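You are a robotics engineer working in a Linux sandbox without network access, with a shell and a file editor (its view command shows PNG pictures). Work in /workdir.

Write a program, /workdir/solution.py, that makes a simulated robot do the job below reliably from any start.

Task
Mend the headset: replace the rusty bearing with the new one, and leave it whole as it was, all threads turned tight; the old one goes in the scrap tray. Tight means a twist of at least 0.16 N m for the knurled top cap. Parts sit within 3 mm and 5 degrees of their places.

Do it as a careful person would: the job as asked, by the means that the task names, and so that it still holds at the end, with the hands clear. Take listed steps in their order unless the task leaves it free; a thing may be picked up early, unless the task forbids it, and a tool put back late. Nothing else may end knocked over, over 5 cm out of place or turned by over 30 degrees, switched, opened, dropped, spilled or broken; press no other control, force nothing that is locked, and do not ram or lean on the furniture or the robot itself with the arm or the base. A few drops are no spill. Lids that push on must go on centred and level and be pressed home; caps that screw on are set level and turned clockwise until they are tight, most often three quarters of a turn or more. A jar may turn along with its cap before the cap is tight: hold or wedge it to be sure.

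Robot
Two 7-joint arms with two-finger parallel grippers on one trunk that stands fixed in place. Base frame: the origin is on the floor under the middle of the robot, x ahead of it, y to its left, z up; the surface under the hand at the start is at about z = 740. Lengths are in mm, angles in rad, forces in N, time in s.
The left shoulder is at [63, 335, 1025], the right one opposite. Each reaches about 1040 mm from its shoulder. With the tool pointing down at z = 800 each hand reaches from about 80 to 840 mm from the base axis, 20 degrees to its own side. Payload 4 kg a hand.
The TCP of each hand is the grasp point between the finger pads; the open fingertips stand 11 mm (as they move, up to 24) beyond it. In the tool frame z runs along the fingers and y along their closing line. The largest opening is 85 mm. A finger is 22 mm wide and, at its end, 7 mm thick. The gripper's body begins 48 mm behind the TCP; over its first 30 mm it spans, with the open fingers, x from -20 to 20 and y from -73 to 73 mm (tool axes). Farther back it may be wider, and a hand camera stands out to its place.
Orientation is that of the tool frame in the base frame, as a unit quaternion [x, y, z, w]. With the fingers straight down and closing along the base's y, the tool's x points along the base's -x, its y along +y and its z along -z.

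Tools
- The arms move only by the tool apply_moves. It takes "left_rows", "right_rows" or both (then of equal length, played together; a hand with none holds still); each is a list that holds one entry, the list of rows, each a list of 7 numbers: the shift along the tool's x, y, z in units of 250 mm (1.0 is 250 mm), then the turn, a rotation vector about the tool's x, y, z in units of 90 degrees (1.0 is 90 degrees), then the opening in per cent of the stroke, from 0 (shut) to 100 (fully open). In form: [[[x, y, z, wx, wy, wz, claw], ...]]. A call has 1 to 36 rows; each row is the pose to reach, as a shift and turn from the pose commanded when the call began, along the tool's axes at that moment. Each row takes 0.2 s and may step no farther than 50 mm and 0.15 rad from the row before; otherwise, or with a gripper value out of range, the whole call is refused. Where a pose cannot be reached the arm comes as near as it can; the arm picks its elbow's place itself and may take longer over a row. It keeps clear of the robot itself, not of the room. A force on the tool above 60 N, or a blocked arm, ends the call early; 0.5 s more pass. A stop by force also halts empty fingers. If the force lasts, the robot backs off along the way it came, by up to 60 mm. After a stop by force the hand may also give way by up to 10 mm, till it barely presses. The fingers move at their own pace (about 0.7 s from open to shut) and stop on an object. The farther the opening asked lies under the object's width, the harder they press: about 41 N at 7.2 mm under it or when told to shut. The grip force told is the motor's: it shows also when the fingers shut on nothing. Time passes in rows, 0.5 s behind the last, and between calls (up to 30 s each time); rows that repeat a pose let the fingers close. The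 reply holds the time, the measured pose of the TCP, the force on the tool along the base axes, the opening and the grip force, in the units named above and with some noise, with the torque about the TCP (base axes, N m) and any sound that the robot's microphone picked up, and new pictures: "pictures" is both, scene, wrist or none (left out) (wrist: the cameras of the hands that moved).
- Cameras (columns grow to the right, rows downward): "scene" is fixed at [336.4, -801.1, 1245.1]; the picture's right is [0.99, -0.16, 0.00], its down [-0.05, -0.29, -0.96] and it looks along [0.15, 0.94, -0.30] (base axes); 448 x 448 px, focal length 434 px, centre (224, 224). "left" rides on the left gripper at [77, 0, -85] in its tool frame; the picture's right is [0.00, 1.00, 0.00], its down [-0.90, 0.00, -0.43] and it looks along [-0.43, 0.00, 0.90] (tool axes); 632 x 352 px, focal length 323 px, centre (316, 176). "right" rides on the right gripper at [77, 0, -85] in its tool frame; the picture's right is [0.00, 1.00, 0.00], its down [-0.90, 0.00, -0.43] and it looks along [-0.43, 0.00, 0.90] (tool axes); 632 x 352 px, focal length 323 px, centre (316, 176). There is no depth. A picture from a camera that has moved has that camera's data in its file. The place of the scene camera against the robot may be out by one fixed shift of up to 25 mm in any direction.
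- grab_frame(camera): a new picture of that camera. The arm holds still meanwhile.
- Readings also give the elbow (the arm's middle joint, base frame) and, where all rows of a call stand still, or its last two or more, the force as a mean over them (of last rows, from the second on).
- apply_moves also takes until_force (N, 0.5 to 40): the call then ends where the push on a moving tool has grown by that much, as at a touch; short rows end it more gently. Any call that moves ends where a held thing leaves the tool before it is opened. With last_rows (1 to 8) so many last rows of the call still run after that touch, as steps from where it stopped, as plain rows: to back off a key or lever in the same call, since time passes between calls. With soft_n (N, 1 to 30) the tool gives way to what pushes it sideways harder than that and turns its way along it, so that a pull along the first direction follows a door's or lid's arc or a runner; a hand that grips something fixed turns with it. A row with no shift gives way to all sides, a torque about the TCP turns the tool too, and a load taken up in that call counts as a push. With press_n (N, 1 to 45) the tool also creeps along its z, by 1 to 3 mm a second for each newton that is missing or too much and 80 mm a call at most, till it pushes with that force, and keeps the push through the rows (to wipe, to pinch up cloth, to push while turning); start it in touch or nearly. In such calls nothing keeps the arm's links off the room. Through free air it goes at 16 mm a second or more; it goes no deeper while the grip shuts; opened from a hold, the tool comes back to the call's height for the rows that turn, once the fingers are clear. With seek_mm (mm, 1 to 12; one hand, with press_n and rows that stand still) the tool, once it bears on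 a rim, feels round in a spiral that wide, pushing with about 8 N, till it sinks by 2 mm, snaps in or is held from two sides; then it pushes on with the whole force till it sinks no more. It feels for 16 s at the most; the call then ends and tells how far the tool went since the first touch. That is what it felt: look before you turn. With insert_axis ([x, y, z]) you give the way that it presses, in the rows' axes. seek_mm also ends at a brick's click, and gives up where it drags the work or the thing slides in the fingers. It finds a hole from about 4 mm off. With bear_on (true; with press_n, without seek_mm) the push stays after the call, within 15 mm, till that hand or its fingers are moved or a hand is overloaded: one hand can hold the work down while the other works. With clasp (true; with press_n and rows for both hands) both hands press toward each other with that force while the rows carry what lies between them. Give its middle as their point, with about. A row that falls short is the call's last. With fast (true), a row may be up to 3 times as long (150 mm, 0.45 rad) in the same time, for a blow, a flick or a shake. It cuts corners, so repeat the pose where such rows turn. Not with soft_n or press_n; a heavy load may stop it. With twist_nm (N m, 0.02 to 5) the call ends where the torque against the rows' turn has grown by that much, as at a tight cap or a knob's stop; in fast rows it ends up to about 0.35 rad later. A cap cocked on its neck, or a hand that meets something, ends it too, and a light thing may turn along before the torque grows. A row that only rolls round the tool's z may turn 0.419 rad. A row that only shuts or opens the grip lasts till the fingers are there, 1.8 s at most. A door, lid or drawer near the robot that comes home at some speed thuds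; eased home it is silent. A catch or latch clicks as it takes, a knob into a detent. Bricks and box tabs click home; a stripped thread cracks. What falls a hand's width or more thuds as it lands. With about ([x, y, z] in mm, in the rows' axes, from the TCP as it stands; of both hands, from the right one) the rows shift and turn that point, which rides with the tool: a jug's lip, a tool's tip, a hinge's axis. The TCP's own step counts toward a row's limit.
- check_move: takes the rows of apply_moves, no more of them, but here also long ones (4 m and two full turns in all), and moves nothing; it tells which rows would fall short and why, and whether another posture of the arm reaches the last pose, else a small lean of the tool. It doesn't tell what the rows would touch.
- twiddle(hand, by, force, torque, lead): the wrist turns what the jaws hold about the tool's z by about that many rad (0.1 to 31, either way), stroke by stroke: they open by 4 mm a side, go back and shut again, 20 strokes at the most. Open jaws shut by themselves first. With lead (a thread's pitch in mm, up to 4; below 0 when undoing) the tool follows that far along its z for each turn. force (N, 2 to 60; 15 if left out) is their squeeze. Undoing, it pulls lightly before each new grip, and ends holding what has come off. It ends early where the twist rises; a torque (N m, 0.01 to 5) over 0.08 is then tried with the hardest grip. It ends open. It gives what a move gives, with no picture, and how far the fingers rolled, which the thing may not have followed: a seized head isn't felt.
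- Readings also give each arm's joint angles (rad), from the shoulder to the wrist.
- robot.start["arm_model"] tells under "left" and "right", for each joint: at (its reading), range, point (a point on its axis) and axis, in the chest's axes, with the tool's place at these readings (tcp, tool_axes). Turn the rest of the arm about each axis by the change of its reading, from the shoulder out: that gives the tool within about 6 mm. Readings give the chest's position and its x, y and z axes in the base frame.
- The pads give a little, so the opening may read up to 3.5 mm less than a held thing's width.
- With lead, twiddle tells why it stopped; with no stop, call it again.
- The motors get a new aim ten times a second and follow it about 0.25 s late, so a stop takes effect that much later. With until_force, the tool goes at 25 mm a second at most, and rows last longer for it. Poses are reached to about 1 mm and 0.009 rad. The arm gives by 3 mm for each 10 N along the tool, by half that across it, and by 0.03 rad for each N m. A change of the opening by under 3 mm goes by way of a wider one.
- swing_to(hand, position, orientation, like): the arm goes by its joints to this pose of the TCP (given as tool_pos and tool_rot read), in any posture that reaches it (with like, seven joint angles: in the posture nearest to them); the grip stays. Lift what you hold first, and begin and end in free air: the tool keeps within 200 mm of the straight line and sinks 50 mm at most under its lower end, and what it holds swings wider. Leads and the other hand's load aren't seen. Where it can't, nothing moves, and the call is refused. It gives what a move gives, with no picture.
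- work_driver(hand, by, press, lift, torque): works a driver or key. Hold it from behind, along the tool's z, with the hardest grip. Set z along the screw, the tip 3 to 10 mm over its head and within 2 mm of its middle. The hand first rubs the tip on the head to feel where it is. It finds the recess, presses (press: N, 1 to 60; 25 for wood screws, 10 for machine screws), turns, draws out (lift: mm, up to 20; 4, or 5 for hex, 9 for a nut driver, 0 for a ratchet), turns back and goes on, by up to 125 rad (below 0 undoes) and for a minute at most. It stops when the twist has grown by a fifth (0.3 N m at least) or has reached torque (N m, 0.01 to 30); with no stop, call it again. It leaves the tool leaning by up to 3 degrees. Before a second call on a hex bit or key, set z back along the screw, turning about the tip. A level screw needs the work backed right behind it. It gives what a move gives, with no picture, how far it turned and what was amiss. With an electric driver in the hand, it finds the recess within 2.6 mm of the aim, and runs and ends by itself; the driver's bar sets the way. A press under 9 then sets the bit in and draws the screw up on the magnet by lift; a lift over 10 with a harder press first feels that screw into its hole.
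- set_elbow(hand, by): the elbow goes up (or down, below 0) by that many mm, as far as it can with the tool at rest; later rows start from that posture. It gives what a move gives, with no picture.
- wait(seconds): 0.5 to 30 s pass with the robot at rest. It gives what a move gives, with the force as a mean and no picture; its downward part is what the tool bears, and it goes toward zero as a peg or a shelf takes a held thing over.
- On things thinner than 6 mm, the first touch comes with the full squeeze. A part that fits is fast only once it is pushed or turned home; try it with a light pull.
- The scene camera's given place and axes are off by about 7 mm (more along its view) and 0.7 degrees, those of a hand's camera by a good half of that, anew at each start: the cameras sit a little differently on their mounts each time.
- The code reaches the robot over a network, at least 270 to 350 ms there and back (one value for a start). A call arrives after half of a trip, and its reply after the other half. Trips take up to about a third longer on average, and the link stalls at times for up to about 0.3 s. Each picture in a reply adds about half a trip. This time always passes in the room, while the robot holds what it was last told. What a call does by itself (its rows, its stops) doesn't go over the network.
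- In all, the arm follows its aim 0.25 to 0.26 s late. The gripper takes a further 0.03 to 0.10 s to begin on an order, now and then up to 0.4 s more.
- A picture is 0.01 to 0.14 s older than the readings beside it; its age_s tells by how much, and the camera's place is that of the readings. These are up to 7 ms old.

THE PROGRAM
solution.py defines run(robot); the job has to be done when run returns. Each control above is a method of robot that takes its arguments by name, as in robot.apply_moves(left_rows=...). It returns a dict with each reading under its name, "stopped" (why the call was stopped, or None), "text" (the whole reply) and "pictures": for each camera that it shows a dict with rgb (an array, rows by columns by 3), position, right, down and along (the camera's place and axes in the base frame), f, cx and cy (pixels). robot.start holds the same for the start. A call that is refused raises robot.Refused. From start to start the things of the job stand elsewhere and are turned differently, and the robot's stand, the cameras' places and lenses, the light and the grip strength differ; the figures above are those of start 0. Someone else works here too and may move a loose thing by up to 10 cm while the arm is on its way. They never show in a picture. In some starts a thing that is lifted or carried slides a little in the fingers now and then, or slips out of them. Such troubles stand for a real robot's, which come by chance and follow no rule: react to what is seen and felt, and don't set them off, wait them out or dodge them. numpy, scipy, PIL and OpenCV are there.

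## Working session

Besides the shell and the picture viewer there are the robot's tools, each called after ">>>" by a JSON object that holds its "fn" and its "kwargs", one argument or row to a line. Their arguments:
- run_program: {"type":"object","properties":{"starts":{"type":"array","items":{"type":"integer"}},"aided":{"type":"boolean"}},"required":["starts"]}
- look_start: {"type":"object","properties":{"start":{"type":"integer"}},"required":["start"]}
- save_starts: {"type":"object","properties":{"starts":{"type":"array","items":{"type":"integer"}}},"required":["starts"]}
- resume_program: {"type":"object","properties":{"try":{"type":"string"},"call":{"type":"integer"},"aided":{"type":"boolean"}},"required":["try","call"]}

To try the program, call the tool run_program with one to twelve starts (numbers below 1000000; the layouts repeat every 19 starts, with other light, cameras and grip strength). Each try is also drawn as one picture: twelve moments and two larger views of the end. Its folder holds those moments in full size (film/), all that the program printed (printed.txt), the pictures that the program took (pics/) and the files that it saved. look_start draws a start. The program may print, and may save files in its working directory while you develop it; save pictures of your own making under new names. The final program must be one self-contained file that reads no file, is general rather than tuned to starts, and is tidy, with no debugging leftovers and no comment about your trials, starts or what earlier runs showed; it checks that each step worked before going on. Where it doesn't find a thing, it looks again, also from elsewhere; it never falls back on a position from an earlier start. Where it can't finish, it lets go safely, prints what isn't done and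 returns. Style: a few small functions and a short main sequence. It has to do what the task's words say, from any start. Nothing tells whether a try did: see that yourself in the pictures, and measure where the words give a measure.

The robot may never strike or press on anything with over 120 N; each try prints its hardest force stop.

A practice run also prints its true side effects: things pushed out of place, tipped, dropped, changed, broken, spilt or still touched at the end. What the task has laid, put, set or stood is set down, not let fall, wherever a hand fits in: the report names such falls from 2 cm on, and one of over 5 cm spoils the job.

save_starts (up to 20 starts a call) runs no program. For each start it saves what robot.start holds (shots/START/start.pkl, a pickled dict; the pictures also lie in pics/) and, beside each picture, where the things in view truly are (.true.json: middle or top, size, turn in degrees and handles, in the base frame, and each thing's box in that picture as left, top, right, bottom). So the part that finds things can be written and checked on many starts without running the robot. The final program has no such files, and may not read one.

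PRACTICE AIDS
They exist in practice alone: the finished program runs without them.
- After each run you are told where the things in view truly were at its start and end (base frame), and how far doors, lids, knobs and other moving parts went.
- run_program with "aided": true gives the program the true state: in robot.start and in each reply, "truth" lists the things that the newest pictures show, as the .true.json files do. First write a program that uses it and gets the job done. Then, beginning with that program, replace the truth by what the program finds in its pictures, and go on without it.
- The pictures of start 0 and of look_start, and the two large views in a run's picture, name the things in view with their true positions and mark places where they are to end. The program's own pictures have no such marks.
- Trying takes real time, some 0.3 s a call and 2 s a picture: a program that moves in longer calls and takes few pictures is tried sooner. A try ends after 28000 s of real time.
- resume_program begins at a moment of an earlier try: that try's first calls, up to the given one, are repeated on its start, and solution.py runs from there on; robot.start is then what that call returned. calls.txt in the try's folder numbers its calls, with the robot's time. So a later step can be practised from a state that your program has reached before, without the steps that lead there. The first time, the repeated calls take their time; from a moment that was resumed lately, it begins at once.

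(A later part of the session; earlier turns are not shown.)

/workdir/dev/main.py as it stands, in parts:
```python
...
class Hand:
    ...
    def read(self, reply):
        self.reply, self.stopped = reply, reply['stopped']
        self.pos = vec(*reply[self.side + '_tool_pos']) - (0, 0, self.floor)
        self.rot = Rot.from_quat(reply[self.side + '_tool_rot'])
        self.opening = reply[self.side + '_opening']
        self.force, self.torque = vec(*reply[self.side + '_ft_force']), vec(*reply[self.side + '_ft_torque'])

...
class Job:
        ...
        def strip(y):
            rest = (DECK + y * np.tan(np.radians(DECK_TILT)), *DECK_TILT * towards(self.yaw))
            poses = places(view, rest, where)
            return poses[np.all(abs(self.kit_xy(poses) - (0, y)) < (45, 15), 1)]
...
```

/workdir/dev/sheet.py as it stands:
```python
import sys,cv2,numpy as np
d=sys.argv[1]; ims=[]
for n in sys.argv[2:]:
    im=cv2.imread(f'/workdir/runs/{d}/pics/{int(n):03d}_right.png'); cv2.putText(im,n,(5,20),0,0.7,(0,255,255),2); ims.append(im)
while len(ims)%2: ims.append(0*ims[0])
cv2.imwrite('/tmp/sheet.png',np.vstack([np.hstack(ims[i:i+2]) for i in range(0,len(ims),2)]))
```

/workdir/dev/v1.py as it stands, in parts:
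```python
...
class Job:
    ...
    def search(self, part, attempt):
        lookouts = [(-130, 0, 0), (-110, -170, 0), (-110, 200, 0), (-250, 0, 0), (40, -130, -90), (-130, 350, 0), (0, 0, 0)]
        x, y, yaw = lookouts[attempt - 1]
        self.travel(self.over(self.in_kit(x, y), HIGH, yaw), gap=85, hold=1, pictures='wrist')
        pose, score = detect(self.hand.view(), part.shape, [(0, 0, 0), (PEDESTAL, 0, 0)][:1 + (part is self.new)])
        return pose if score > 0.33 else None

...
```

>>> {"fn": "run_program", "kwargs": {
  "starts": [147,251,205,211,243,240,219,256,229,233,167,221],
  "aided": true
}}

```text
start 147: the program ran to its end; ended at 1028 s after 446 calls; force stops 0; side effects: none; picture: runs/046_start147/film.png
truly, at the start (base frame, mm): new bearing middle [416.0, -170.0, 765.0], turned -90.0 degrees; black dust cover middle [601.0, -40.0, 982.0], turned -90.0 degrees; gold steerer spacer middle [601.0, -40.0, 993.0], turned -90.0 degrees; orange steerer spacer middle [601.0, -40.0, 1003.0], turned -90.0 degrees; teal collar clamp middle [601.0, -33.0, 1019.0], turned -90.0 degrees; knurled top cap middle [601.0, -40.0, 1031.0], turned -90.0 degrees; rusty bearing middle [601.0, -40.0, 972.0], turned -90.0 degrees; scrap tray top [431.0, 300.0, 756.0], turned 90.0 degrees; purple scooter frame middle [601.0, 263.0, 890.0], turned -90.0 degrees
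truly, at the end (base frame, mm): new bearing middle [400.0, -89.0, 755.0], turned -65.0 degrees; blue compression ring middle [522.0, -245.0, 754.0], turned -107.0 degrees; black dust cover middle [423.0, 143.0, 767.0], turned 160.0 degrees; gold steerer spacer middle [422.0, 144.0, 757.0], turned -91.0 degrees; orange steerer spacer middle [450.0, -251.0, 757.0], turned -112.0 degrees; teal collar clamp middle [426.0, 76.0, 763.0], turned 159.0 degrees; knurled top cap middle [496.0, -170.0, 777.0], turned 99.0 degrees; rusty bearing middle [428.0, 282.0, 759.0], turned -110.0 degrees; scrap tray top [431.0, 299.0, 756.0], turned 90.0 degrees; purple scooter frame middle [601.0, 263.0, 890.0], turned -90.0 degrees
joints [0.443, 0.852, -0.152, 0.468, 0.117, 1.827, 1.058] [-0.34, 0.384, 0.51, 0.908, -0.192, 1.892, 1.984]
top cap off [-4.  1.] lay [-15, -10] z258 tilt 51 -> ok 86 s
clamp off [-7. -2.] lay [-159, -46] z0 tilt 0 -> the clamp could not be put in its place 164 s
orange spacer off [-22.  -2.] lay [-140, -24] z0 tilt 180 -> ok 35 s
gold spacer off [-32.  -2.] lay [-49, 1] z0 tilt 0 -> ok 38 s
dust cover off [-18.   0.] lay [-107, -54] z0 tilt 180 -> ok 39 s
compression ring off [-38.   0.] lay [-49, -4] z0 tilt 0 -> ok 156 s
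rusty bearing off [-24.   1.] lay [-120, -5] z0 tilt 0 -> ok 71 s
new bearing off [-27.  -2.] lay [-186, -30] z0 tilt 180 -> ok 36 s

start 251: the program ran to its end; ended at 852 s after 241 calls; force stops 0; side effects: none; picture: runs/046_start251/film.png
truly, at the start (base frame, mm): new bearing middle [416.0, -170.0, 765.0], turned -90.0 degrees; black dust cover middle [601.0, -40.0, 982.0], turned -90.0 degrees; gold steerer spacer middle [601.0, -40.0, 993.0], turned -90.0 degrees; orange steerer spacer middle [601.0, -40.0, 1003.0], turned -90.0 degrees; teal collar clamp middle [601.0, -33.0, 1019.0], turned -90.0 degrees; knurled top cap middle [601.0, -40.0, 1031.0], turned -90.0 degrees; rusty bearing middle [601.0, -40.0, 972.0], turned -90.0 degrees; scrap tray top [431.0, 300.0, 756.0], turned 90.0 degrees; purple scooter frame middle [601.0, 263.0, 890.0], turned -90.0 degrees
truly, at the end (base frame, mm): new bearing middle [404.0, -90.0, 755.0], turned -112.0 degrees; blue compression ring middle [521.0, -244.0, 754.0], turned 132.0 degrees; black dust cover middle [421.0, 145.0, 757.0], turned -144.0 degrees; orange steerer spacer middle [420.0, 78.0, 757.0], turned -84.0 degrees; teal collar clamp middle [450.0, -243.0, 763.0], turned -90.0 degrees; knurled top cap middle [496.0, -170.0, 766.0], turned -109.0 degrees; rusty bearing middle [428.0, 286.0, 759.0], turned -96.0 degrees; scrap tray top [431.0, 300.0, 756.0], turned 90.0 degrees; purple scooter frame middle [601.0, 263.0, 890.0], turned -90.0 degrees
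joints [0.452, 0.836, -0.171, 0.51, 0.133, 1.803, 1.035] [-0.297, 0.394, 0.602, 0.906, -0.234, 1.897, 2.011]
top cap off [-4.  0.] lay [1, 0] z272 tilt 0 -> ok 113 s
clamp off [-5. -3.] lay [-17, -72] z0 tilt 0 -> ok 44 s
orange spacer off [-2.  1.] lay [-2, 3] z259 tilt 32 -> ok 24 s
gold spacer off [2. 2.] lay [89, 86] z-15 tilt 24 -> the gold spacer is not to be seen 74 s
dust cover off [-27.   3.] lay [-101, 5] z0 tilt 0 -> ok 37 s
compression ring off [-13.  -0.] lay [-53, -38] z0 tilt 180 -> ok 54 s
rusty bearing off [-38.  -1.] lay [-59, -1] z0 tilt 0 -> ok 57 s
new bearing off [-5.  2.] lay [-78, 74] z0 tilt 0 -> ok 38 s

start 205: the program ran to its end; ended at 1404 s after 615 calls; force stops 0; side effects: hs clamp on the floor; picture: runs/046_start205/film.png
truly, at the start (base frame, mm): new bearing middle [366.0, -320.0, 765.0], turned -90.0 degrees; black dust cover middle [551.0, -189.0, 982.0], turned -90.0 degrees; gold steerer spacer middle [551.0, -189.0, 993.0], turned -90.0 degrees; orange steerer spacer middle [551.0, -189.0, 1003.0], turned -90.0 degrees; teal collar clamp middle [551.0, -183.0, 1019.0], turned -90.0 degrees; knurled top cap middle [551.0, -189.0, 1031.0], turned -90.0 degrees; rusty bearing middle [551.0, -189.0, 972.0], turned -90.0 degrees; scrap tray top [381.0, 150.0, 756.0], turned 90.0 degrees; purple scooter frame middle [551.0, 113.0, 890.0], turned -90.0 degrees; scrap tray middle [381.0, 150.0, 764.0], turned -90.0 degrees; headset kit board middle [466.0, -20.0, 800.0], turned -90.0 degrees
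truly, at the end (base frame, mm): new bearing middle [426.0, -181.0, 755.0], turned -105.0 degrees; blue compression ring middle [372.0, -69.0, 754.0], turned -80.0 degrees; black dust cover middle [402.0, -399.0, 763.0], turned -91.0 degrees; gold steerer spacer middle [400.0, -400.0, 757.0], turned -87.0 degrees; orange steerer spacer middle [748.0, -173.0, 745.0], turned 144.0 degrees; teal collar clamp middle [13.0, -262.0, 11.0], turned -168.0 degrees; knurled top cap middle [444.0, -320.0, 766.0], turned -154.0 degrees; rusty bearing middle [555.0, -173.0, 990.0], turned 162.0 degrees; scrap tray top [381.0, 150.0, 756.0], turned 90.0 degrees; purple scooter frame middle [550.0, 112.0, 890.0], turned -90.0 degrees
joints [0.01, 0.545, -0.485, 1.098, 0.241, 1.555, 1.136] [-0.272, 0.405, 0.661, 0.894, -0.258, 1.911, 2.025]
top cap off [-24.   2.] lay [-202, 0] z0 tilt 180 -> ok 92 s
clamp off [-5.  3.] lay [-538, -71] z-753 tilt 175 -> the clamp is not to be seen 71 s
orange spacer off [-3. -1.] lay [198, 16] z-12 tilt 0 -> the orange spacer is not to be seen 71 s
gold spacer off [-2.  1.] lay [1, -1] z236 tilt 0 -> ok 30 s
dust cover off [-35.   0.] lay [-95, -1] z0 tilt 0 -> ok 40 s
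compression ring off [-30.   1.] lay [-52, 0] z0 tilt 180 -> ok 40 s
rusty bearing off [-3.  2.] lay [-3, 2] z252 tilt 41 -> the rusty bearing could not be put in its place 320 s
new bearing off [-22.   1.] lay [-123, 8] z0 tilt 180 -> the new bearing could not be put in its place 321 s

start 211: the program ran to its end; ended at 2278 s after 653 calls; force stops 0; side effects: none; picture: runs/046_start211/film.png
truly, at the start (base frame, mm): new bearing middle [366.0, -220.0, 765.0], turned -90.0 degrees; black dust cover middle [551.0, -89.0, 982.0], turned -90.0 degrees; gold steerer spacer middle [551.0, -89.0, 993.0], turned -90.0 degrees; orange steerer spacer middle [551.0, -89.0, 1003.0], turned -90.0 degrees; teal collar clamp middle [551.0, -83.0, 1019.0], turned -90.0 degrees; knurled top cap middle [551.0, -89.0, 1031.0], turned -90.0 degrees; rusty bearing middle [551.0, -89.0, 972.0], turned -90.0 degrees; scrap tray top [381.0, 250.0, 756.0], turned 90.0 degrees; purple scooter frame middle [551.0, 213.0, 890.0], turned -90.0 degrees; scrap tray middle [381.0, 250.0, 764.0], turned -90.0 degrees; headset kit board middle [466.0, 80.0, 800.0], turned -90.0 degrees
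truly, at the end (base frame, mm): new bearing middle [574.0, -83.0, 762.0], turned -88.0 degrees; blue compression ring middle [374.0, 96.0, 754.0], turned -30.0 degrees; black dust cover middle [343.0, 30.0, 764.0], turned -94.0 degrees; gold steerer spacer middle [348.0, 36.0, 757.0], turned -93.0 degrees; orange steerer spacer middle [372.0, -301.0, 757.0], turned -82.0 degrees; teal collar clamp middle [481.0, -130.0, 770.0], turned 103.0 degrees; knurled top cap middle [419.0, -218.0, 777.0], turned 104.0 degrees; rusty bearing middle [328.0, -146.0, 755.0], turned 21.0 degrees; scrap tray top [369.0, 248.0, 756.0], turned 88.0 degrees; purple scooter frame middle [538.0, 206.0, 890.0], turned -92.0 degrees
joints [0.236, 0.616, -0.489, 0.981, 0.274, 1.595, 0.932] [-0.281, 0.396, 0.628, 0.902, -0.241, 1.904, 2.012]
top cap off [-3. -3.] lay [-4, -14] z259 tilt 49 -> ok 108 s
clamp off [-34.   3.] lay [-43, -36] z-8 tilt 90 -> the clamp is not to be seen 177 s
orange spacer off [-36.  -3.] lay [-98, 3] z0 tilt 0 -> ok 36 s
gold spacer off [-19.   1.] lay [-83, -35] z0 tilt 180 -> ok 34 s
dust cover off [ 3. -2.] lay [2, -2] z256 tilt 29 -> ok 26 s
compression ring off [-1. -3.] lay [0, -2] z264 tilt 18 -> ok 80 s
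rusty bearing off [-27.  -3.] lay [-41, -12] z228 tilt 2 -> the rusty bearing is not to be seen 79 s
new bearing off [-2.  1.] lay [19, 4] z-1 tilt 20 -> the new bearing could not be put in its place 1101 s

start 243: the program ran to its end; ended at 1838 s after 373 calls; force stops 0; side effects: grease pot tipped; grease pot on the floor; grease pot was pushed out of place; picture: runs/046_start243/film.png
truly, at the start (base frame, mm): new bearing middle [366.0, -320.0, 765.0], turned -90.0 degrees; black dust cover middle [551.0, -189.0, 982.0], turned -90.0 degrees; gold steerer spacer middle [551.0, -189.0, 993.0], turned -90.0 degrees; orange steerer spacer middle [551.0, -189.0, 1003.0], turned -90.0 degrees; teal collar clamp middle [551.0, -183.0, 1019.0], turned -90.0 degrees; knurled top cap middle [551.0, -189.0, 1031.0], turned -90.0 degrees; rusty bearing middle [551.0, -189.0, 972.0], turned -90.0 degrees; scrap tray top [381.0, 150.0, 756.0], turned 90.0 degrees; purple scooter frame middle [551.0, 113.0, 890.0], turned -90.0 degrees; scrap tray middle [381.0, 150.0, 764.0], turned -90.0 degrees; headset kit board middle [466.0, -20.0, 800.0], turned -90.0 degrees
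truly, at the end (base frame, mm): new bearing middle [363.0, -694.0, 765.0], turned -87.0 degrees; black dust cover middle [539.0, -551.0, 983.0], turned -91.0 degrees; gold steerer spacer middle [491.0, -158.0, 757.0], turned 11.0 degrees; orange steerer spacer middle [401.0, -773.0, 757.0], turned 98.0 degrees; teal collar clamp middle [434.0, -585.0, 770.0], turned -132.0 degrees; knurled top cap middle [442.0, -688.0, 766.0], turned -9.0 degrees; rusty bearing middle [539.0, -551.0, 973.0], turned -84.0 degrees; scrap tray top [347.0, -225.0, 756.0], turned 94.0 degrees; purple scooter frame middle [520.0, -250.0, 890.0], turned -86.0 degrees; scrap tray middle [347.0, -225.0, 764.0], turned -86.0 degrees; headset kit board middle [443.0, -388.0, 800.0], turned -86.0 degrees
joints [0.333, 0.501, 0.124, 1.11, -0.061, 1.532, 1.351] [-0.248, 0.401, 0.689, 0.913, -0.265, 1.904, 2.032]
top cap off [-4.  1.] lay [0, 1] z272 tilt 0 -> ok 199 s
clamp off [-13.  -3.] lay [-106, -24] z-8 tilt 90 -> the clamp is not to be seen 154 s
orange spacer off [ 3. -2.] lay [93, -262] z-12 tilt 0 -> ok 44 s
gold spacer off [-15.  -0.] lay [-22, 400] z0 tilt 0 -> the gold spacer is not to be seen 96 s
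dust cover off [-15.  -0.] lay [-22, 400] z0 tilt 0 -> the dust cover is not to be seen 383 s
compression ring off [-15.  -0.] lay [-22, 400] z0 tilt 0 -> the compression ring is not to be seen 600 s
rusty bearing off [-15.  -0.] lay [-22, 400] z0 tilt 0 -> the rusty bearing is not to be seen 829 s
new bearing off [-15.  -0.] lay [-22, 400] z0 tilt 0 -> the new bearing is not to be seen 1134 s

start 240: the program ran to its end; ended at 735 s after 230 calls; force stops 0; side effects: none; picture: runs/046_start240/film.png
truly, at the start (base frame, mm): new bearing middle [466.0, -220.0, 765.0], turned -90.0 degrees; black dust cover middle [651.0, -90.0, 982.0], turned -90.0 degrees; gold steerer spacer middle [651.0, -90.0, 993.0], turned -90.0 degrees; orange steerer spacer middle [651.0, -90.0, 1003.0], turned -90.0 degrees; teal collar clamp middle [651.0, -83.0, 1019.0], turned -90.0 degrees; knurled top cap middle [651.0, -90.0, 1031.0], turned -90.0 degrees; rusty bearing middle [651.0, -90.0, 972.0], turned -90.0 degrees; scrap tray top [481.0, 250.0, 756.0], turned 90.0 degrees; purple scooter frame middle [651.0, 213.0, 890.0], turned -90.0 degrees
truly, at the end (base frame, mm): new bearing middle [472.0, 95.0, 755.0], turned -82.0 degrees; blue compression ring middle [470.0, 30.0, 754.0], turned -75.0 degrees; black dust cover middle [502.0, -299.0, 763.0], turned -87.0 degrees; gold steerer spacer middle [502.0, -299.0, 757.0], turned 100.0 degrees; teal collar clamp middle [608.0, -80.0, 770.0], turned -114.0 degrees; knurled top cap middle [545.0, -219.0, 766.0], turned 49.0 degrees; rusty bearing middle [466.0, 226.0, 759.0], turned -160.0 degrees; scrap tray top [480.0, 246.0, 756.0], turned 90.0 degrees; purple scooter frame middle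 [651.0, 213.0, 890.0], turned -90.0 degrees
joints [0.307, 0.986, -0.702, 0.262, 0.616, 1.953, 1.084] [-0.316, 0.387, 0.559, 0.906, -0.211, 1.899, 1.995]
top cap off [-1. -0.] lay [3, -2] z264 tilt 17 -> ok 54 s
clamp off [-26.   3.] lay [-42, 9] z-3 tilt 23 -> the hand has no room to pick up the clamp 16 s
orange spacer off [-32.   0.] lay [-509, -51] z-706 tilt 180 -> the orange spacer is not to be seen 71 s
gold spacer off [-9. -3.] lay [-66, -10] z-6 tilt 119 -> ok 68 s
dust cover off [-2. -0.] lay [1, -1] z259 tilt 15 -> ok 28 s
compression ring off [-17.  -1.] lay [-102, 6] z0 tilt 0 -> ok 34 s
rusty bearing off [-4.  1.] lay [-118, 21] z0 tilt 180 -> ok 41 s
new bearing off [-1.  0.] lay [0, 0] z262 tilt 17 -> ok 26 s

start 219: the program ran to its end; ended at 906 s after 280 calls; force stops 0; side effects: none; picture: runs/046_start219/film.png
truly, at the start (base frame, mm): new bearing middle [316.0, -120.0, 765.0], turned -90.0 degrees; black dust cover middle [501.0, 10.0, 982.0], turned -90.0 degrees; gold steerer spacer middle [501.0, 10.0, 993.0], turned -90.0 degrees; orange steerer spacer middle [501.0, 10.0, 1003.0], turned -90.0 degrees; teal collar clamp middle [501.0, 17.0, 1019.0], turned -90.0 degrees; knurled top cap middle [501.0, 10.0, 1031.0], turned -90.0 degrees; rusty bearing middle [501.0, 10.0, 972.0], turned -90.0 degrees; scrap tray top [331.0, 350.0, 756.0], turned 90.0 degrees; purple scooter frame middle [501.0, 313.0, 890.0], turned -90.0 degrees; headset kit board middle [416.0, 180.0, 800.0], turned -90.0 degrees; scrap tray middle [331.0, 350.0, 764.0], turned -90.0 degrees
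truly, at the end (base frame, mm): new bearing middle [324.0, 195.0, 755.0], turned -101.0 degrees; blue compression ring middle [320.0, 131.0, 754.0], turned 41.0 degrees; black dust cover middle [352.0, -201.0, 767.0], turned 154.0 degrees; gold steerer spacer middle [349.0, -200.0, 757.0], turned -81.0 degrees; orange steerer spacer middle [367.0, 39.0, 757.0], turned -119.0 degrees; teal collar clamp middle [444.0, 41.0, 769.0], turned -164.0 degrees; knurled top cap middle [398.0, -120.0, 766.0], turned -12.0 degrees; rusty bearing middle [328.0, 326.0, 759.0], turned -3.0 degrees; scrap tray top [330.0, 346.0, 756.0], turned 90.0 degrees; purple scooter frame middle [501.0, 313.0, 890.0], turned -90.0 degrees
joints [0.721, 0.618, 0.168, 0.911, -0.099, 1.621, 0.986] [-1.058, 0.497, -0.969, 0.874, 0.436, 1.936, 1.536]
top cap off [-13.  -1.] lay [-108, 28] z-11 tilt 34 -> ok 37 s
clamp off [-25.   3.] lay [-56, 32] z-8 tilt 90 -> the clamp is not to be seen 160 s
orange spacer off [-26.  -1.] lay [-110, 24] z-4 tilt 90 -> the orange spacer is not to be seen 106 s
gold spacer off [-5. -3.] lay [-94, -47] z0 tilt 0 -> ok 38 s
dust cover off [-37.   0.] lay [-21, -172] z0 tilt 180 -> ok 40 s
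compression ring off [-8.  2.] lay [-117, 32] z-3 tilt 25 -> ok 43 s
rusty bearing off [-34.   2.] lay [-123, -87] z0 tilt 180 -> ok 38 s
new bearing off [-3.  1.] lay [-91, 101] z0 tilt 0 -> ok 35 s

start 256: the program ran to its end; ended at 814 s after 263 calls; force stops 0; side effects: hs cap on the floor; picture: runs/046_start256/film.png
truly, at the start (base frame, mm): new bearing middle [316.0, -170.0, 765.0], turned -90.0 degrees; black dust cover middle [501.0, -40.0, 982.0], turned -90.0 degrees; gold steerer spacer middle [501.0, -40.0, 993.0], turned -90.0 degrees; orange steerer spacer middle [501.0, -40.0, 1003.0], turned -90.0 degrees; teal collar clamp middle [501.0, -33.0, 1019.0], turned -90.0 degrees; knurled top cap middle [501.0, -40.0, 1031.0], turned -90.0 degrees; rusty bearing middle [501.0, -40.0, 972.0], turned -90.0 degrees; scrap tray top [331.0, 300.0, 756.0], turned 90.0 degrees; purple scooter frame middle [501.0, 263.0, 890.0], turned -90.0 degrees; headset kit board middle [416.0, 130.0, 800.0], turned -90.0 degrees; scrap tray middle [331.0, 300.0, 764.0], turned -90.0 degrees
truly, at the end (base frame, mm): new bearing middle [300.0, -89.0, 755.0], turned -104.0 degrees; blue compression ring middle [697.0, 156.0, 742.0], turned -75.0 degrees; black dust cover middle [418.0, -245.0, 757.0], turned -50.0 degrees; gold steerer spacer middle [322.0, 148.0, 757.0], turned -83.0 degrees; orange steerer spacer middle [321.0, 80.0, 757.0], turned -49.0 degrees; teal collar clamp middle [350.0, -243.0, 763.0], turned -90.0 degrees; knurled top cap middle [405.0, -392.0, 11.0], turned -124.0 degrees; rusty bearing middle [322.0, 287.0, 759.0], turned -111.0 degrees; scrap tray top [331.0, 300.0, 756.0], turned 90.0 degrees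; purple scooter frame middle [501.0, 263.0, 890.0], turned -90.0 degrees
joints [0.672, 0.536, 0.168, 1.056, -0.087, 1.559, 1.051] [-0.89, 0.417, -0.541, 0.876, 0.223, 1.895, 1.681]
top cap off [-39.  -1.] lay [-95, -353] z-763 tilt 34 -> the top cap is not to be seen 98 s
clamp off [-16.   0.] lay [-67, 88] z0 tilt 180 -> ok 47 s
orange spacer off [-7. -0.] lay [-109, -25] z0 tilt 0 -> ok 36 s
gold spacer off [ 1. -1.] lay [1, -2] z266 tilt 16 -> ok 25 s
dust cover off [-1.  2.] lay [-82, 120] z0 tilt 180 -> ok 46 s
compression ring off [3. 2.] lay [197, 195] z-12 tilt 0 -> the compression ring is not to be seen 73 s
rusty bearing off [-12.   3.] lay [-115, 45] z0 tilt 0 -> ok 39 s
new bearing off [-22.   2.] lay [-130, 22] z0 tilt 180 -> ok 41 s

start 229: the program ran to its end; ended at 835 s after 268 calls; force stops 0; side effects: none; picture: runs/046_start229/film.png
truly, at the start (base frame, mm): new bearing middle [366.0, -270.0, 765.0], turned -90.0 degrees; black dust cover middle [551.0, -140.0, 982.0], turned -90.0 degrees; gold steerer spacer middle [551.0, -140.0, 993.0], turned -90.0 degrees; orange steerer spacer middle [551.0, -140.0, 1003.0], turned -90.0 degrees; teal collar clamp middle [551.0, -133.0, 1019.0], turned -90.0 degrees; knurled top cap middle [551.0, -140.0, 1031.0], turned -90.0 degrees; rusty bearing middle [551.0, -140.0, 972.0], turned -90.0 degrees; scrap tray top [381.0, 200.0, 756.0], turned 90.0 degrees; purple scooter frame middle [551.0, 163.0, 890.0], turned -90.0 degrees; scrap tray middle [381.0, 200.0, 764.0], turned -90.0 degrees; headset kit board middle [466.0, 30.0, 800.0], turned -90.0 degrees
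truly, at the end (base frame, mm): new bearing middle [472.0, -346.0, 755.0], turned -104.0 degrees; blue compression ring middle [372.0, 45.0, 754.0], turned -20.0 degrees; black dust cover middle [374.0, -18.0, 757.0], turned -2.0 degrees; gold steerer spacer middle [400.0, -352.0, 757.0], turned -87.0 degrees; orange steerer spacer middle [747.0, -274.0, 745.0], turned 150.0 degrees; teal collar clamp middle [745.0, 53.0, 751.0], turned 46.0 degrees; knurled top cap middle [446.0, -269.0, 766.0], turned 123.0 degrees; rusty bearing middle [378.0, 174.0, 759.0], turned -89.0 degrees; scrap tray top [380.0, 195.0, 756.0], turned 90.0 degrees; purple scooter frame middle [551.0, 163.0, 890.0], turned -90.0 degrees
joints [0.572, 0.541, 0.417, 1.072, -0.209, 1.569, 1.367] [-0.286, 0.396, 0.625, 0.906, -0.243, 1.902, 2.016]
top cap off [-17.  -3.] lay [-96, 51] z0 tilt 180 -> ok 131 s
clamp off [ 3. -1.] lay [193, 193] z-12 tilt 0 -> the clamp is not to be seen 70 s
orange spacer off [ 2. -3.] lay [196, -134] z-12 tilt 180 -> the orange spacer is not to be seen 69 s
gold spacer off [1. 2.] lay [1, 1] z263 tilt 19 -> ok 24 s
dust cover off [-5.  3.] lay [-79, 102] z0 tilt 0 -> ok 43 s
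compression ring off [-7. -2.] lay [-166, -47] z0 tilt 180 -> ok 39 s
rusty bearing off [-0.  1.] lay [0, -1] z217 tilt 0 -> ok 28 s
new bearing off [-25.  -2.] lay [-99, 7] z0 tilt 180 -> ok 44 s

start 233: the program ran to its end; ended at 866 s after 280 calls; force stops 0; side effects: hs spacer is still touched; picture: runs/046_start233/film.png
truly, at the start (base frame, mm): new bearing middle [466.0, -270.0, 765.0], turned -90.0 degrees; black dust cover middle [651.0, -139.0, 982.0], turned -90.0 degrees; gold steerer spacer middle [651.0, -139.0, 993.0], turned -90.0 degrees; orange steerer spacer middle [651.0, -139.0, 1003.0], turned -90.0 degrees; teal collar clamp middle [651.0, -133.0, 1019.0], turned -90.0 degrees; knurled top cap middle [651.0, -139.0, 1031.0], turned -90.0 degrees; rusty bearing middle [651.0, -139.0, 972.0], turned -90.0 degrees; scrap tray top [481.0, 200.0, 756.0], turned 90.0 degrees; purple scooter frame middle [651.0, 163.0, 890.0], turned -90.0 degrees; scrap tray middle [481.0, 200.0, 764.0], turned -90.0 degrees
truly, at the end (base frame, mm): new bearing middle [572.0, -345.0, 755.0], turned -66.0 degrees; blue compression ring middle [472.0, 46.0, 754.0], turned -107.0 degrees; black dust cover middle [471.0, -19.0, 757.0], turned -79.0 degrees; orange steerer spacer middle [501.0, -349.0, 757.0], turned -86.0 degrees; teal collar clamp middle [557.0, 141.0, 770.0], turned -77.0 degrees; knurled top cap middle [546.0, -270.0, 766.0], turned -168.0 degrees; rusty bearing middle [468.0, 193.0, 759.0], turned -110.0 degrees; scrap tray top [481.0, 200.0, 756.0], turned 90.0 degrees; purple scooter frame middle [651.0, 163.0, 890.0], turned -90.0 degrees
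joints [0.22, 0.876, -0.429, 0.456, 0.339, 1.843, 1.161] [-0.333, 0.387, 0.527, 0.902, -0.204, 1.897, 1.984]
top cap off [-9.  1.] lay [-12, -10] z259 tilt 54 -> ok 158 s
clamp off [-4.  3.] lay [-93, 281] z-8 tilt 90 -> the clamp is not to be seen 98 s
orange spacer off [-1. -0.] lay [0, 0] z265 tilt 11 -> ok 26 s
gold spacer off [-17.   1.] lay [-568, 71] z-612 tilt 90 -> the gold spacer is not to be seen 70 s
dust cover off [ 1. -1.] lay [1, 0] z259 tilt 16 -> ok 25 s
compression ring off [-2. -2.] lay [-63, -90] z0 tilt 0 -> ok 37 s
rusty bearing off [-25.  -2.] lay [-133, -16] z0 tilt 0 -> ok 40 s
new bearing off [ 2. -0.] lay [1, 0] z217 tilt 0 -> ok 27 s

start 167: the program ran to its end; ended at 781 s after 261 calls; force stops 0; side effects: none; picture: runs/046_start167/film.png
truly, at the start (base frame, mm): new bearing middle [366.0, -320.0, 765.0], turned -90.0 degrees; black dust cover middle [551.0, -190.0, 982.0], turned -90.0 degrees; gold steerer spacer middle [551.0, -190.0, 993.0], turned -90.0 degrees; orange steerer spacer middle [551.0, -190.0, 1003.0], turned -90.0 degrees; teal collar clamp middle [551.0, -183.0, 1019.0], turned -90.0 degrees; knurled top cap middle [551.0, -190.0, 1031.0], turned -90.0 degrees; rusty bearing middle [551.0, -190.0, 972.0], turned -90.0 degrees; scrap tray top [381.0, 150.0, 756.0], turned 90.0 degrees; purple scooter frame middle [551.0, 113.0, 890.0], turned -90.0 degrees; headset kit board middle [466.0, -20.0, 800.0], turned -90.0 degrees; scrap tray middle [381.0, 150.0, 764.0], turned -90.0 degrees
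truly, at the end (base frame, mm): new bearing middle [350.0, -237.0, 755.0], turned -71.0 degrees; blue compression ring middle [472.0, -395.0, 754.0], turned -80.0 degrees; black dust cover middle [369.0, -3.0, 763.0], turned -81.0 degrees; gold steerer spacer middle [370.0, -3.0, 757.0], turned -121.0 degrees; orange steerer spacer middle [371.0, -69.0, 757.0], turned -141.0 degrees; teal collar clamp middle [399.0, -395.0, 763.0], turned -93.0 degrees; knurled top cap middle [353.0, -173.0, 770.0], turned -10.0 degrees; rusty bearing middle [369.0, 128.0, 759.0], turned -64.0 degrees; scrap tray top [380.0, 147.0, 756.0], turned 90.0 degrees; purple scooter frame middle [551.0, 113.0, 890.0], turned -90.0 degrees
joints [0.339, 0.48, 0.12, 1.141, -0.058, 1.524, 1.34] [-0.307, 0.387, 0.578, 0.916, -0.223, 1.888, 2.004]
top cap off [-26.   2.] lay [-198, 15] z-7 tilt 90 -> the top cap is not to be seen 88 s
clamp off [ 1. -1.] lay [2, 9] z256 tilt 24 -> ok 31 s
orange spacer off [-4. -3.] lay [-94, -18] z0 tilt 0 -> ok 34 s
gold spacer off [-3. -0.] lay [-143, 66] z0 tilt 180 -> ok 34 s
dust cover off [1. 1.] lay [1, -1] z255 tilt 25 -> ok 26 s
compression ring off [ 1. -0.] lay [0, -1] z264 tilt 17 -> ok 28 s
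rusty bearing off [-5. -2.] lay [-85, -18] z0 tilt 0 -> ok 70 s
new bearing off [-4. -1.] lay [-125, -37] z0 tilt 180 -> ok 87 s

start 221: the program ran to its end; ended at 1036 s after 343 calls; force stops 0; side effects: none; picture: runs/046_start221/film.png
truly, at the start (base frame, mm): new bearing middle [466.0, -220.0, 765.0], turned -90.0 degrees; black dust cover middle [651.0, -90.0, 982.0], turned -90.0 degrees; gold steerer spacer middle [651.0, -90.0, 993.0], turned -90.0 degrees; orange steerer spacer middle [651.0, -90.0, 1003.0], turned -90.0 degrees; teal collar clamp middle [651.0, -83.0, 1019.0], turned -90.0 degrees; knurled top cap middle [651.0, -90.0, 1031.0], turned -90.0 degrees; rusty bearing middle [651.0, -90.0, 972.0], turned -90.0 degrees; scrap tray top [481.0, 250.0, 756.0], turned 90.0 degrees; purple scooter frame middle [651.0, 213.0, 890.0], turned -90.0 degrees
truly, at the end (base frame, mm): new bearing middle [454.0, -141.0, 755.0], turned -52.0 degrees; blue compression ring middle [572.0, -294.0, 754.0], turned -81.0 degrees; black dust cover middle [472.0, 94.0, 757.0], turned -78.0 degrees; gold steerer spacer middle [471.0, 30.0, 757.0], turned -19.0 degrees; orange steerer spacer middle [501.0, -300.0, 757.0], turned -92.0 degrees; teal collar clamp middle [381.0, 135.0, 751.0], turned -102.0 degrees; knurled top cap middle [546.0, -219.0, 766.0], turned 119.0 degrees; rusty bearing middle [471.0, 240.0, 759.0], turned -113.0 degrees; scrap tray top [481.0, 252.0, 756.0], turned 90.0 degrees; purple scooter frame middle [651.0, 213.0, 890.0], turned -90.0 degrees
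joints [0.372, 1.058, -0.368, 0.035, 0.363, 2.053, 1.182] [-0.342, 0.384, 0.51, 0.906, -0.194, 1.894, 1.983]
top cap off [3. 3.] lay [-4, 1] z265 tilt 17 -> ok 41 s
clamp off [-4.  2.] lay [-271, 225] z-12 tilt 180 -> the clamp could not be put in its place 361 s
orange spacer off [-13.   0.] lay [-113, 4] z0 tilt 0 -> ok 35 s
gold spacer off [-3. -1.] lay [-70, -33] z0 tilt 180 -> ok 34 s
dust cover off [-4.  2.] lay [-69, 15] z0 tilt 0 -> ok 42 s
compression ring off [-1. -0.] lay [-2, 0] z264 tilt 16 -> ok 29 s
rusty bearing off [-25.   1.] lay [-122, -4] z0 tilt 0 -> ok 42 s
new bearing off [-36.  -0.] lay [-98, 6] z0 tilt 180 -> ok 39 s
```

```bash
cd /workdir; f=runs/046_start243/trace.txt; a=$(grep -n "bring(orange" $f | head -1 | cut -d: -f1); sed -n "$a,+62p" $f | cut -c1-175
```

```text
> bring(orange spacer,park)
 > feel_top(orange spacer)
  #113 t634.9    [551.1, -189.7, 322.0] [-20.3, -0.0] F 0.4  op 32.7 j1 0.253   PIC47
  #114 t639.2   until_f=5 [550.7, -189.1, 268.9] [-19.8, -0.0] F 1.7  op 32.7 j1 0.244 row 16 : TOUCH  
 < feel_top = 245.58
 #115 t640.6    [550.5, -189.5, 268.6] [-19.8, 0.1] F 0.9  op 50.1 j1 0.237   
 #116 t642.0    [550.8, -188.2, 320.3] [-19.8, -0.5] F 0.5  op 50.1 j1 0.246   
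 > pick_up(orange spacer)
  > locate(orange spacer)
   #117 t644.5    [402.2, -189.7, 240.7] [-19.9, 0.1] F 0.6  op 84.7 j1 0.271   PIC48
   #118 t648.0    [360.7, -7.9, 211.5] [-19.9, 0.1] F 0.7  op 84.7 j1 0.67   PIC49
   #119 t652.3    [379.3, -358.8, 209.7] [-20.4, 0.2] F 0.4  op 84.7 j1 -0.08   PIC50
   < guess = [632.7, -449.3, 0.0, 0.0, 0.0]
   > examine(orange spacer,[632.7, -449.3, 0.0, 0.0, 0.0])
    #120 t655.1    [573.7, -482.9, 102.7] [-19.9, -0.2] F 0.9  op 84.7 j1 -0.482   PIC51
    #121 t657.1    [607.9, -387.2, 99.0] [-19.9, -0.2] F 0.8  op 84.7 j1 -0.29   PIC52
    < triangulate((view,view),orange,where) = ([645.3, -453.7, -12.0, 0.0, 0.0],0.59)
   < examine = True
     pose [645.3, -453.7, -12.0, 0.0, 0.0] flipped False TRUE [644.0, -452.0] z-12..-2 yaw 92.0 tilt 0
  < locate = True
  #122 t662.8    [645.2, -454.6, 60.9] [-19.9, -0.2] F 1.6  op 50.1 j1 -0.368   
  #123 t665.5   until_f=8 [645.7, -454.6, 11.0] [-19.9, -0.2] F 0.8  op 50.1 j1 -0.363   
  #124 t666.8    [645.2, -454.5, 10.9] [-20.3, 0.1] F 0.7  op 50.1 j1 -0.363   
  #125 t668.2    [645.1, -453.6, 11.3] [-20.3, 0.0] F 2.5  op 35.6 j1 -0.361   
  #126 t669.7    [645.4, -452.4, 61.6] [-19.8, 0.1] F 1.6  op 35.6 j1 -0.36   
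 < pick_up = True
 > park(orange spacer)
  > set_down(orange spacer,[401.0, -400.1],0)
   #127 t672.5    [399.2, -400.2, 38.6] [-19.8, 0.0] F 0.7  op 35.6 j1 -0.426   
   #128 t674.7   until_f=3 [401.4, -400.2, 23.2] [-19.8, 0.0] F 1.7  op 35.6 j1 -0.405 row 7 : TOUCH  
   #129 t676.2    [401.3, -400.3, 23.1] [-20.2, 0.0] F 0.8  op 47.7 j1 -0.403   
   #130 t677.6    [403.3, -400.2, 72.9] [-19.7, 0.1] F 0.5  op 47.7 j1 -0.483   PIC53
   < confirm = True
     pose [400.4, -401.0, 0.0, 0.0, 0.0] flipped False TRUE [400.0, -400.0] z0..10 yaw 95.0 tilt 0
  < set_down = True
 < park = True
> feel_top(gold spacer)
 #131 t682.3    [551.1, -188.7, 322.6] [-19.7, 0.1] F 0.8  op 32.6 j1 0.051   PIC54
 #132 t686.5   until_f=5 [551.2, -189.9, 269.2] [-20.3, 0.0] F 1.0  op 32.6 j1 0.052 row 16 : TOUCH  
< feel_top = 245.88
> take_off(gold spacer,245.88)
 > straddle(gold spacer,236.40)
  #133 t687.9    [549.8, -190.6, 271.3] [-20.3, 0.0] F 0.4  op 49.8 j1 0.052   
  #134 t688.9    [551.1, -189.9, 271.4] [-19.7, -0.0] F 0.3  op 49.8 j1 0.052   
  #135 t690.3   until_f=8 [551.4, -189.8, 259.2] [-19.8, -0.0] F 1.0  op 49.8 j1 0.051   
 #136 t691.7    [551.4, -189.7, 259.5] [-19.8, -0.0] F 1.5  op 35.5 j1 0.052   
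 #137 t695.1   until_f=20 [550.4, -189.6, 320.4] [-20.0, -0.1] F 0.7  op 35.5 j1 0.061   
< take_off = True
#138 t696.1    [536.6, -190.5, 319.1] [-20.0, -0.1] F 1.2  op 35.5 j1 0.051   
#139 t697.7    [536.3, -190.5, 319.0] [-20.0, 0.0] F 0.7  op 44.1 j1 0.051  ['heard: thud'] 
> bring(gold spacer,park)
 > feel_top(gold spacer)
  #140 t698.9    [550.5, -190.1, 321.2] [-20.0, 0.0] F 0.6  op 32.5 j1 0.059   PIC55
  #141 t703.6   until_f=5 [550.6, -189.8, 259.2] [-20.0, 0.0] F 1.5  op 32.5 j1 0.044 row 19 : TOUCH  
 < feel_top = 235.88
 #142 t705.2    [550.5, -189.7, 259.2] [-20.0, 0.0] F 0.8  op 49.8 j1 0.045   
 #143 t706.9    [551.3, -189.4, 319.6] [-20.0, -0.1] F 1.2  op 49.8 j1 0.056   
 > pick_up(gold spacer)
  > locate(gold spacer)
   #144 t709.3    [401.2, -190.9, 239.9] [-20.0, -0.1] F 1.5  op 85.1 j1 0.002   PIC56
   #145 t712.6    [360.5, -8.8, 210.9] [-20.0, -0.1] F 0.9  op 85.1 j1 0.454   PIC57
   < guess = [531.2, 209.2, 0.0, 0.0, 0.0]
   > examine(gold spacer,[531.2, 209.2, 0.0, 0.0, 0.0])
```

```bash
cd /workdir; python3 - <<'E'
import glob,re
for f in sorted(glob.glob('runs/046*/trace.txt')):
    L=open(f).read().split('\n'); k=0
    for i,l in enumerate(L):
        m=re.search(r' F ([\d.]+)',l)
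        if (m and float(m[1])>9) or 'follow_kit = True' in l:
            k+=1
            if k<7: print(f[9:17],i+1,l.strip()[:150])
    print(f[9:17],'count',k)
E
```

```text
start147 446 #256 t620.1    [547.5, -33.0, 28.4] [-19.7, -27.8] F 10.0 Tz 0.2 op 36.1 j1 1.428
start147 571 #326 t765.8    [549.0, -38.6, 29.5] [-20.1, -28.3] F 12.7 Tz 0.1 op 29.2 j1 1.403
start147 count 2
start167 count 0
start205 count 0
start211 403 #226 t751.3   until_f=20 [550.7, -86.1, 314.8] [-19.7, 0.1] F 11.8  op 32.5 j1 0.356
start211 541 #305 t1034.2    [551.0, -92.8, 253.9] [-20.0, -0.1] F 15.1 Tz 0.1 op 31.7 j1 0.494
start211 560 #319 t1056.8    [551.4, -92.7, 254.2] [-19.9, -0.3] F 16.1  op 30.8 j1 0.489
start211 629 #362 t1184.7    [551.5, -92.2, 254.0] [-20.2, -0.3] F 13.4 Tz 0.09 op 30.7 j1 0.593
start211 829 #460 t1568.0    [356.7, 35.6, 41.0] [-19.6, 14.9] F 16.5  op 32.7 j1 0.55
start211 1103 #589 t2101.1    [343.8, 39.2, 38.5] [-20.1, -14.9] F 12.4  op 41.0 j1 1.002
start211 count 7
start219 count 0
start221 count 0
start229 count 0
start233 count 0
start240 count 0
start243 282 #155 t741.6    [443.2, 160.7, 104.6] [-19.5, -0.0] F 15.4 Tz 0.26 op 83.8 j1 0.848   PIC66
start243 293 #161 t773.9    [423.6, 122.4, 98.1] [-18.8, -0.2] F 17.0 Tz 0.6 op 83.7 j1 0.623   PIC70
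start243 314 #173 t824.4    [433.7, -168.0, 100.4] [-20.8, -0.1] F 20.5 Tz -0.18 op 80.3 j1 -0.061   PIC79
start243 342 #190 t906.1    [424.9, -83.9, 102.1] [-19.8, -0.2] F 11.7 Tz 0.16 op 84.3 j1 0.41   PIC91
start243 351 #194 t923.3    [428.6, -91.5, 103.1] [-19.7, -0.0] F 21.0 Tz 0.2 op 84.0 j1 0.464   PIC95
start243 379 #211 t1003.8    [425.0, -85.0, 101.3] [-19.8, -0.2] F 11.7 Tz 0.11 op 84.6 j1 0.679   PIC107
start243 count 8
start251 count 0
start256 count 0
```

```bash
cd /workdir; f=runs/046_start243/trace.txt; sed -n "258,296p" $f | cut -c1-175; python3 dev/sheet.py 046_start243 $(ls runs/046_start243/pics | grep right.png | sed -n '59,66p' | cut -c1-3)
```

```text
  #141 t703.6   until_f=5 [550.6, -189.8, 259.2] [-20.0, 0.0] F 1.5  op 32.5 j1 0.044 row 19 : TOUCH  
 < feel_top = 235.88
 #142 t705.2    [550.5, -189.7, 259.2] [-20.0, 0.0] F 0.8  op 49.8 j1 0.045   
 #143 t706.9    [551.3, -189.4, 319.6] [-20.0, -0.1] F 1.2  op 49.8 j1 0.056   
 > pick_up(gold spacer)
  > locate(gold spacer)
   #144 t709.3    [401.2, -190.9, 239.9] [-20.0, -0.1] F 1.5  op 85.1 j1 0.002   PIC56
   #145 t712.6    [360.5, -8.8, 210.9] [-20.0, -0.1] F 0.9  op 85.1 j1 0.454   PIC57
   < guess = [531.2, 209.2, 0.0, 0.0, 0.0]
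   > examine(gold spacer,[531.2, 209.2, 0.0, 0.0, 0.0])
    #146 t715.5    [438.5, 192.1, 98.9] [-20.0, 0.3] F 0.6  op 85.1 j1 0.791   PIC58
    #147 t716.7    [439.0, 190.5, 99.4] [-20.0, 0.2] F 1.2  op 85.1 j1 0.787   
    #148 t720.8   until_f=8 [466.8, 268.4, 99.6] [-20.0, -0.1] F 1.8  op 85.1 j1 0.97   PIC59
    #149 t722.0   until_f=8 [467.1, 269.3, 99.8] [-20.0, -0.1] F 0.7  op 85.1 j1 0.97   PIC60
    #150 t723.1   until_f=8 [467.3, 270.6, 99.8] [-20.0, -0.2] F 1.7  op 85.1 j1 0.97   PIC61
    < triangulate((view,view),gold,where) = (None,0.00)
   < examine = False
     pose None flipped False TRUE [529.0, 210.0] z0..10 yaw 8.0 tilt 0
   #151 t730.2    [380.1, -358.7, 210.2] [-19.9, -0.1] F 1.1  op 85.1 j1 -0.326   PIC62
   #152 t734.1    [402.7, -102.8, 88.0] [-19.7, -24.9] F 0.9  op 85.1 j1 1.127   PIC63
   #153 t737.5    [401.0, 87.2, 90.8] [-19.7, -25.0] F 1.4  op 85.1 j1 1.227   PIC64
   < guess = [505.3, 87.2, 0.0, 0.0, 0.0]
   > examine(gold spacer,[505.3, 87.2, 0.0, 0.0, 0.0])
    #154 t739.8    [414.0, 66.9, 100.9] [-20.0, 0.1] F 0.9  op 85.1 j1 0.752   PIC65
    #155 t741.6    [443.2, 160.7, 104.6] [-19.5, -0.0] F 15.4 Tz 0.26 op 83.8 j1 0.848   PIC66
    < triangulate((view,view),gold,where) = (None,0.00)
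   < examine = False
     pose None flipped False TRUE [503.0, 89.0] z0..10 yaw 10.0 tilt 0
   #156 t750.0    [406.5, -188.0, 198.2] [-156.8, -0.5] F 1.0  op 85.2 j1 0.604  ['heard: thud'] 
   #157 t755.6    [558.7, -320.8, 199.3] [-270.0, 0.1] F 1.3  op 85.2 j1 0.426   PIC67
   #158 t761.7    [402.4, 89.4, 149.5] [-290.0, -0.0] F 1.8  op 85.2 j1 1.258   PIC68
   < guess = [488.1, 51.2, 9.7, 10.2, -31.4]
   > examine(gold spacer,[488.1, 51.2, 9.7, 10.2, -31.4])
    #159 t767.5    [398.6, 60.7, 125.3] [-155.0, -0.1] F 1.2  op 85.2 j1 0.888   
    #160 t772.1    [395.3, 31.8, 100.1] [-20.1, -0.2] F 0.9  op 85.2 j1 0.48   PIC69
    #161 t773.9    [423.6, 122.4, 98.1] [-18.8, -0.2] F 17.0 Tz 0.6 op 83.7 j1 0.623   PIC70
    < triangulate((view,view),gold,where) = ([486.4, 77.8, 10.0, 0.0, 0.0],0.03)
   < examine = False
     pose None flipped False TRUE [492.0, 53.0] z0..10 yaw 10.0 tilt 0
```

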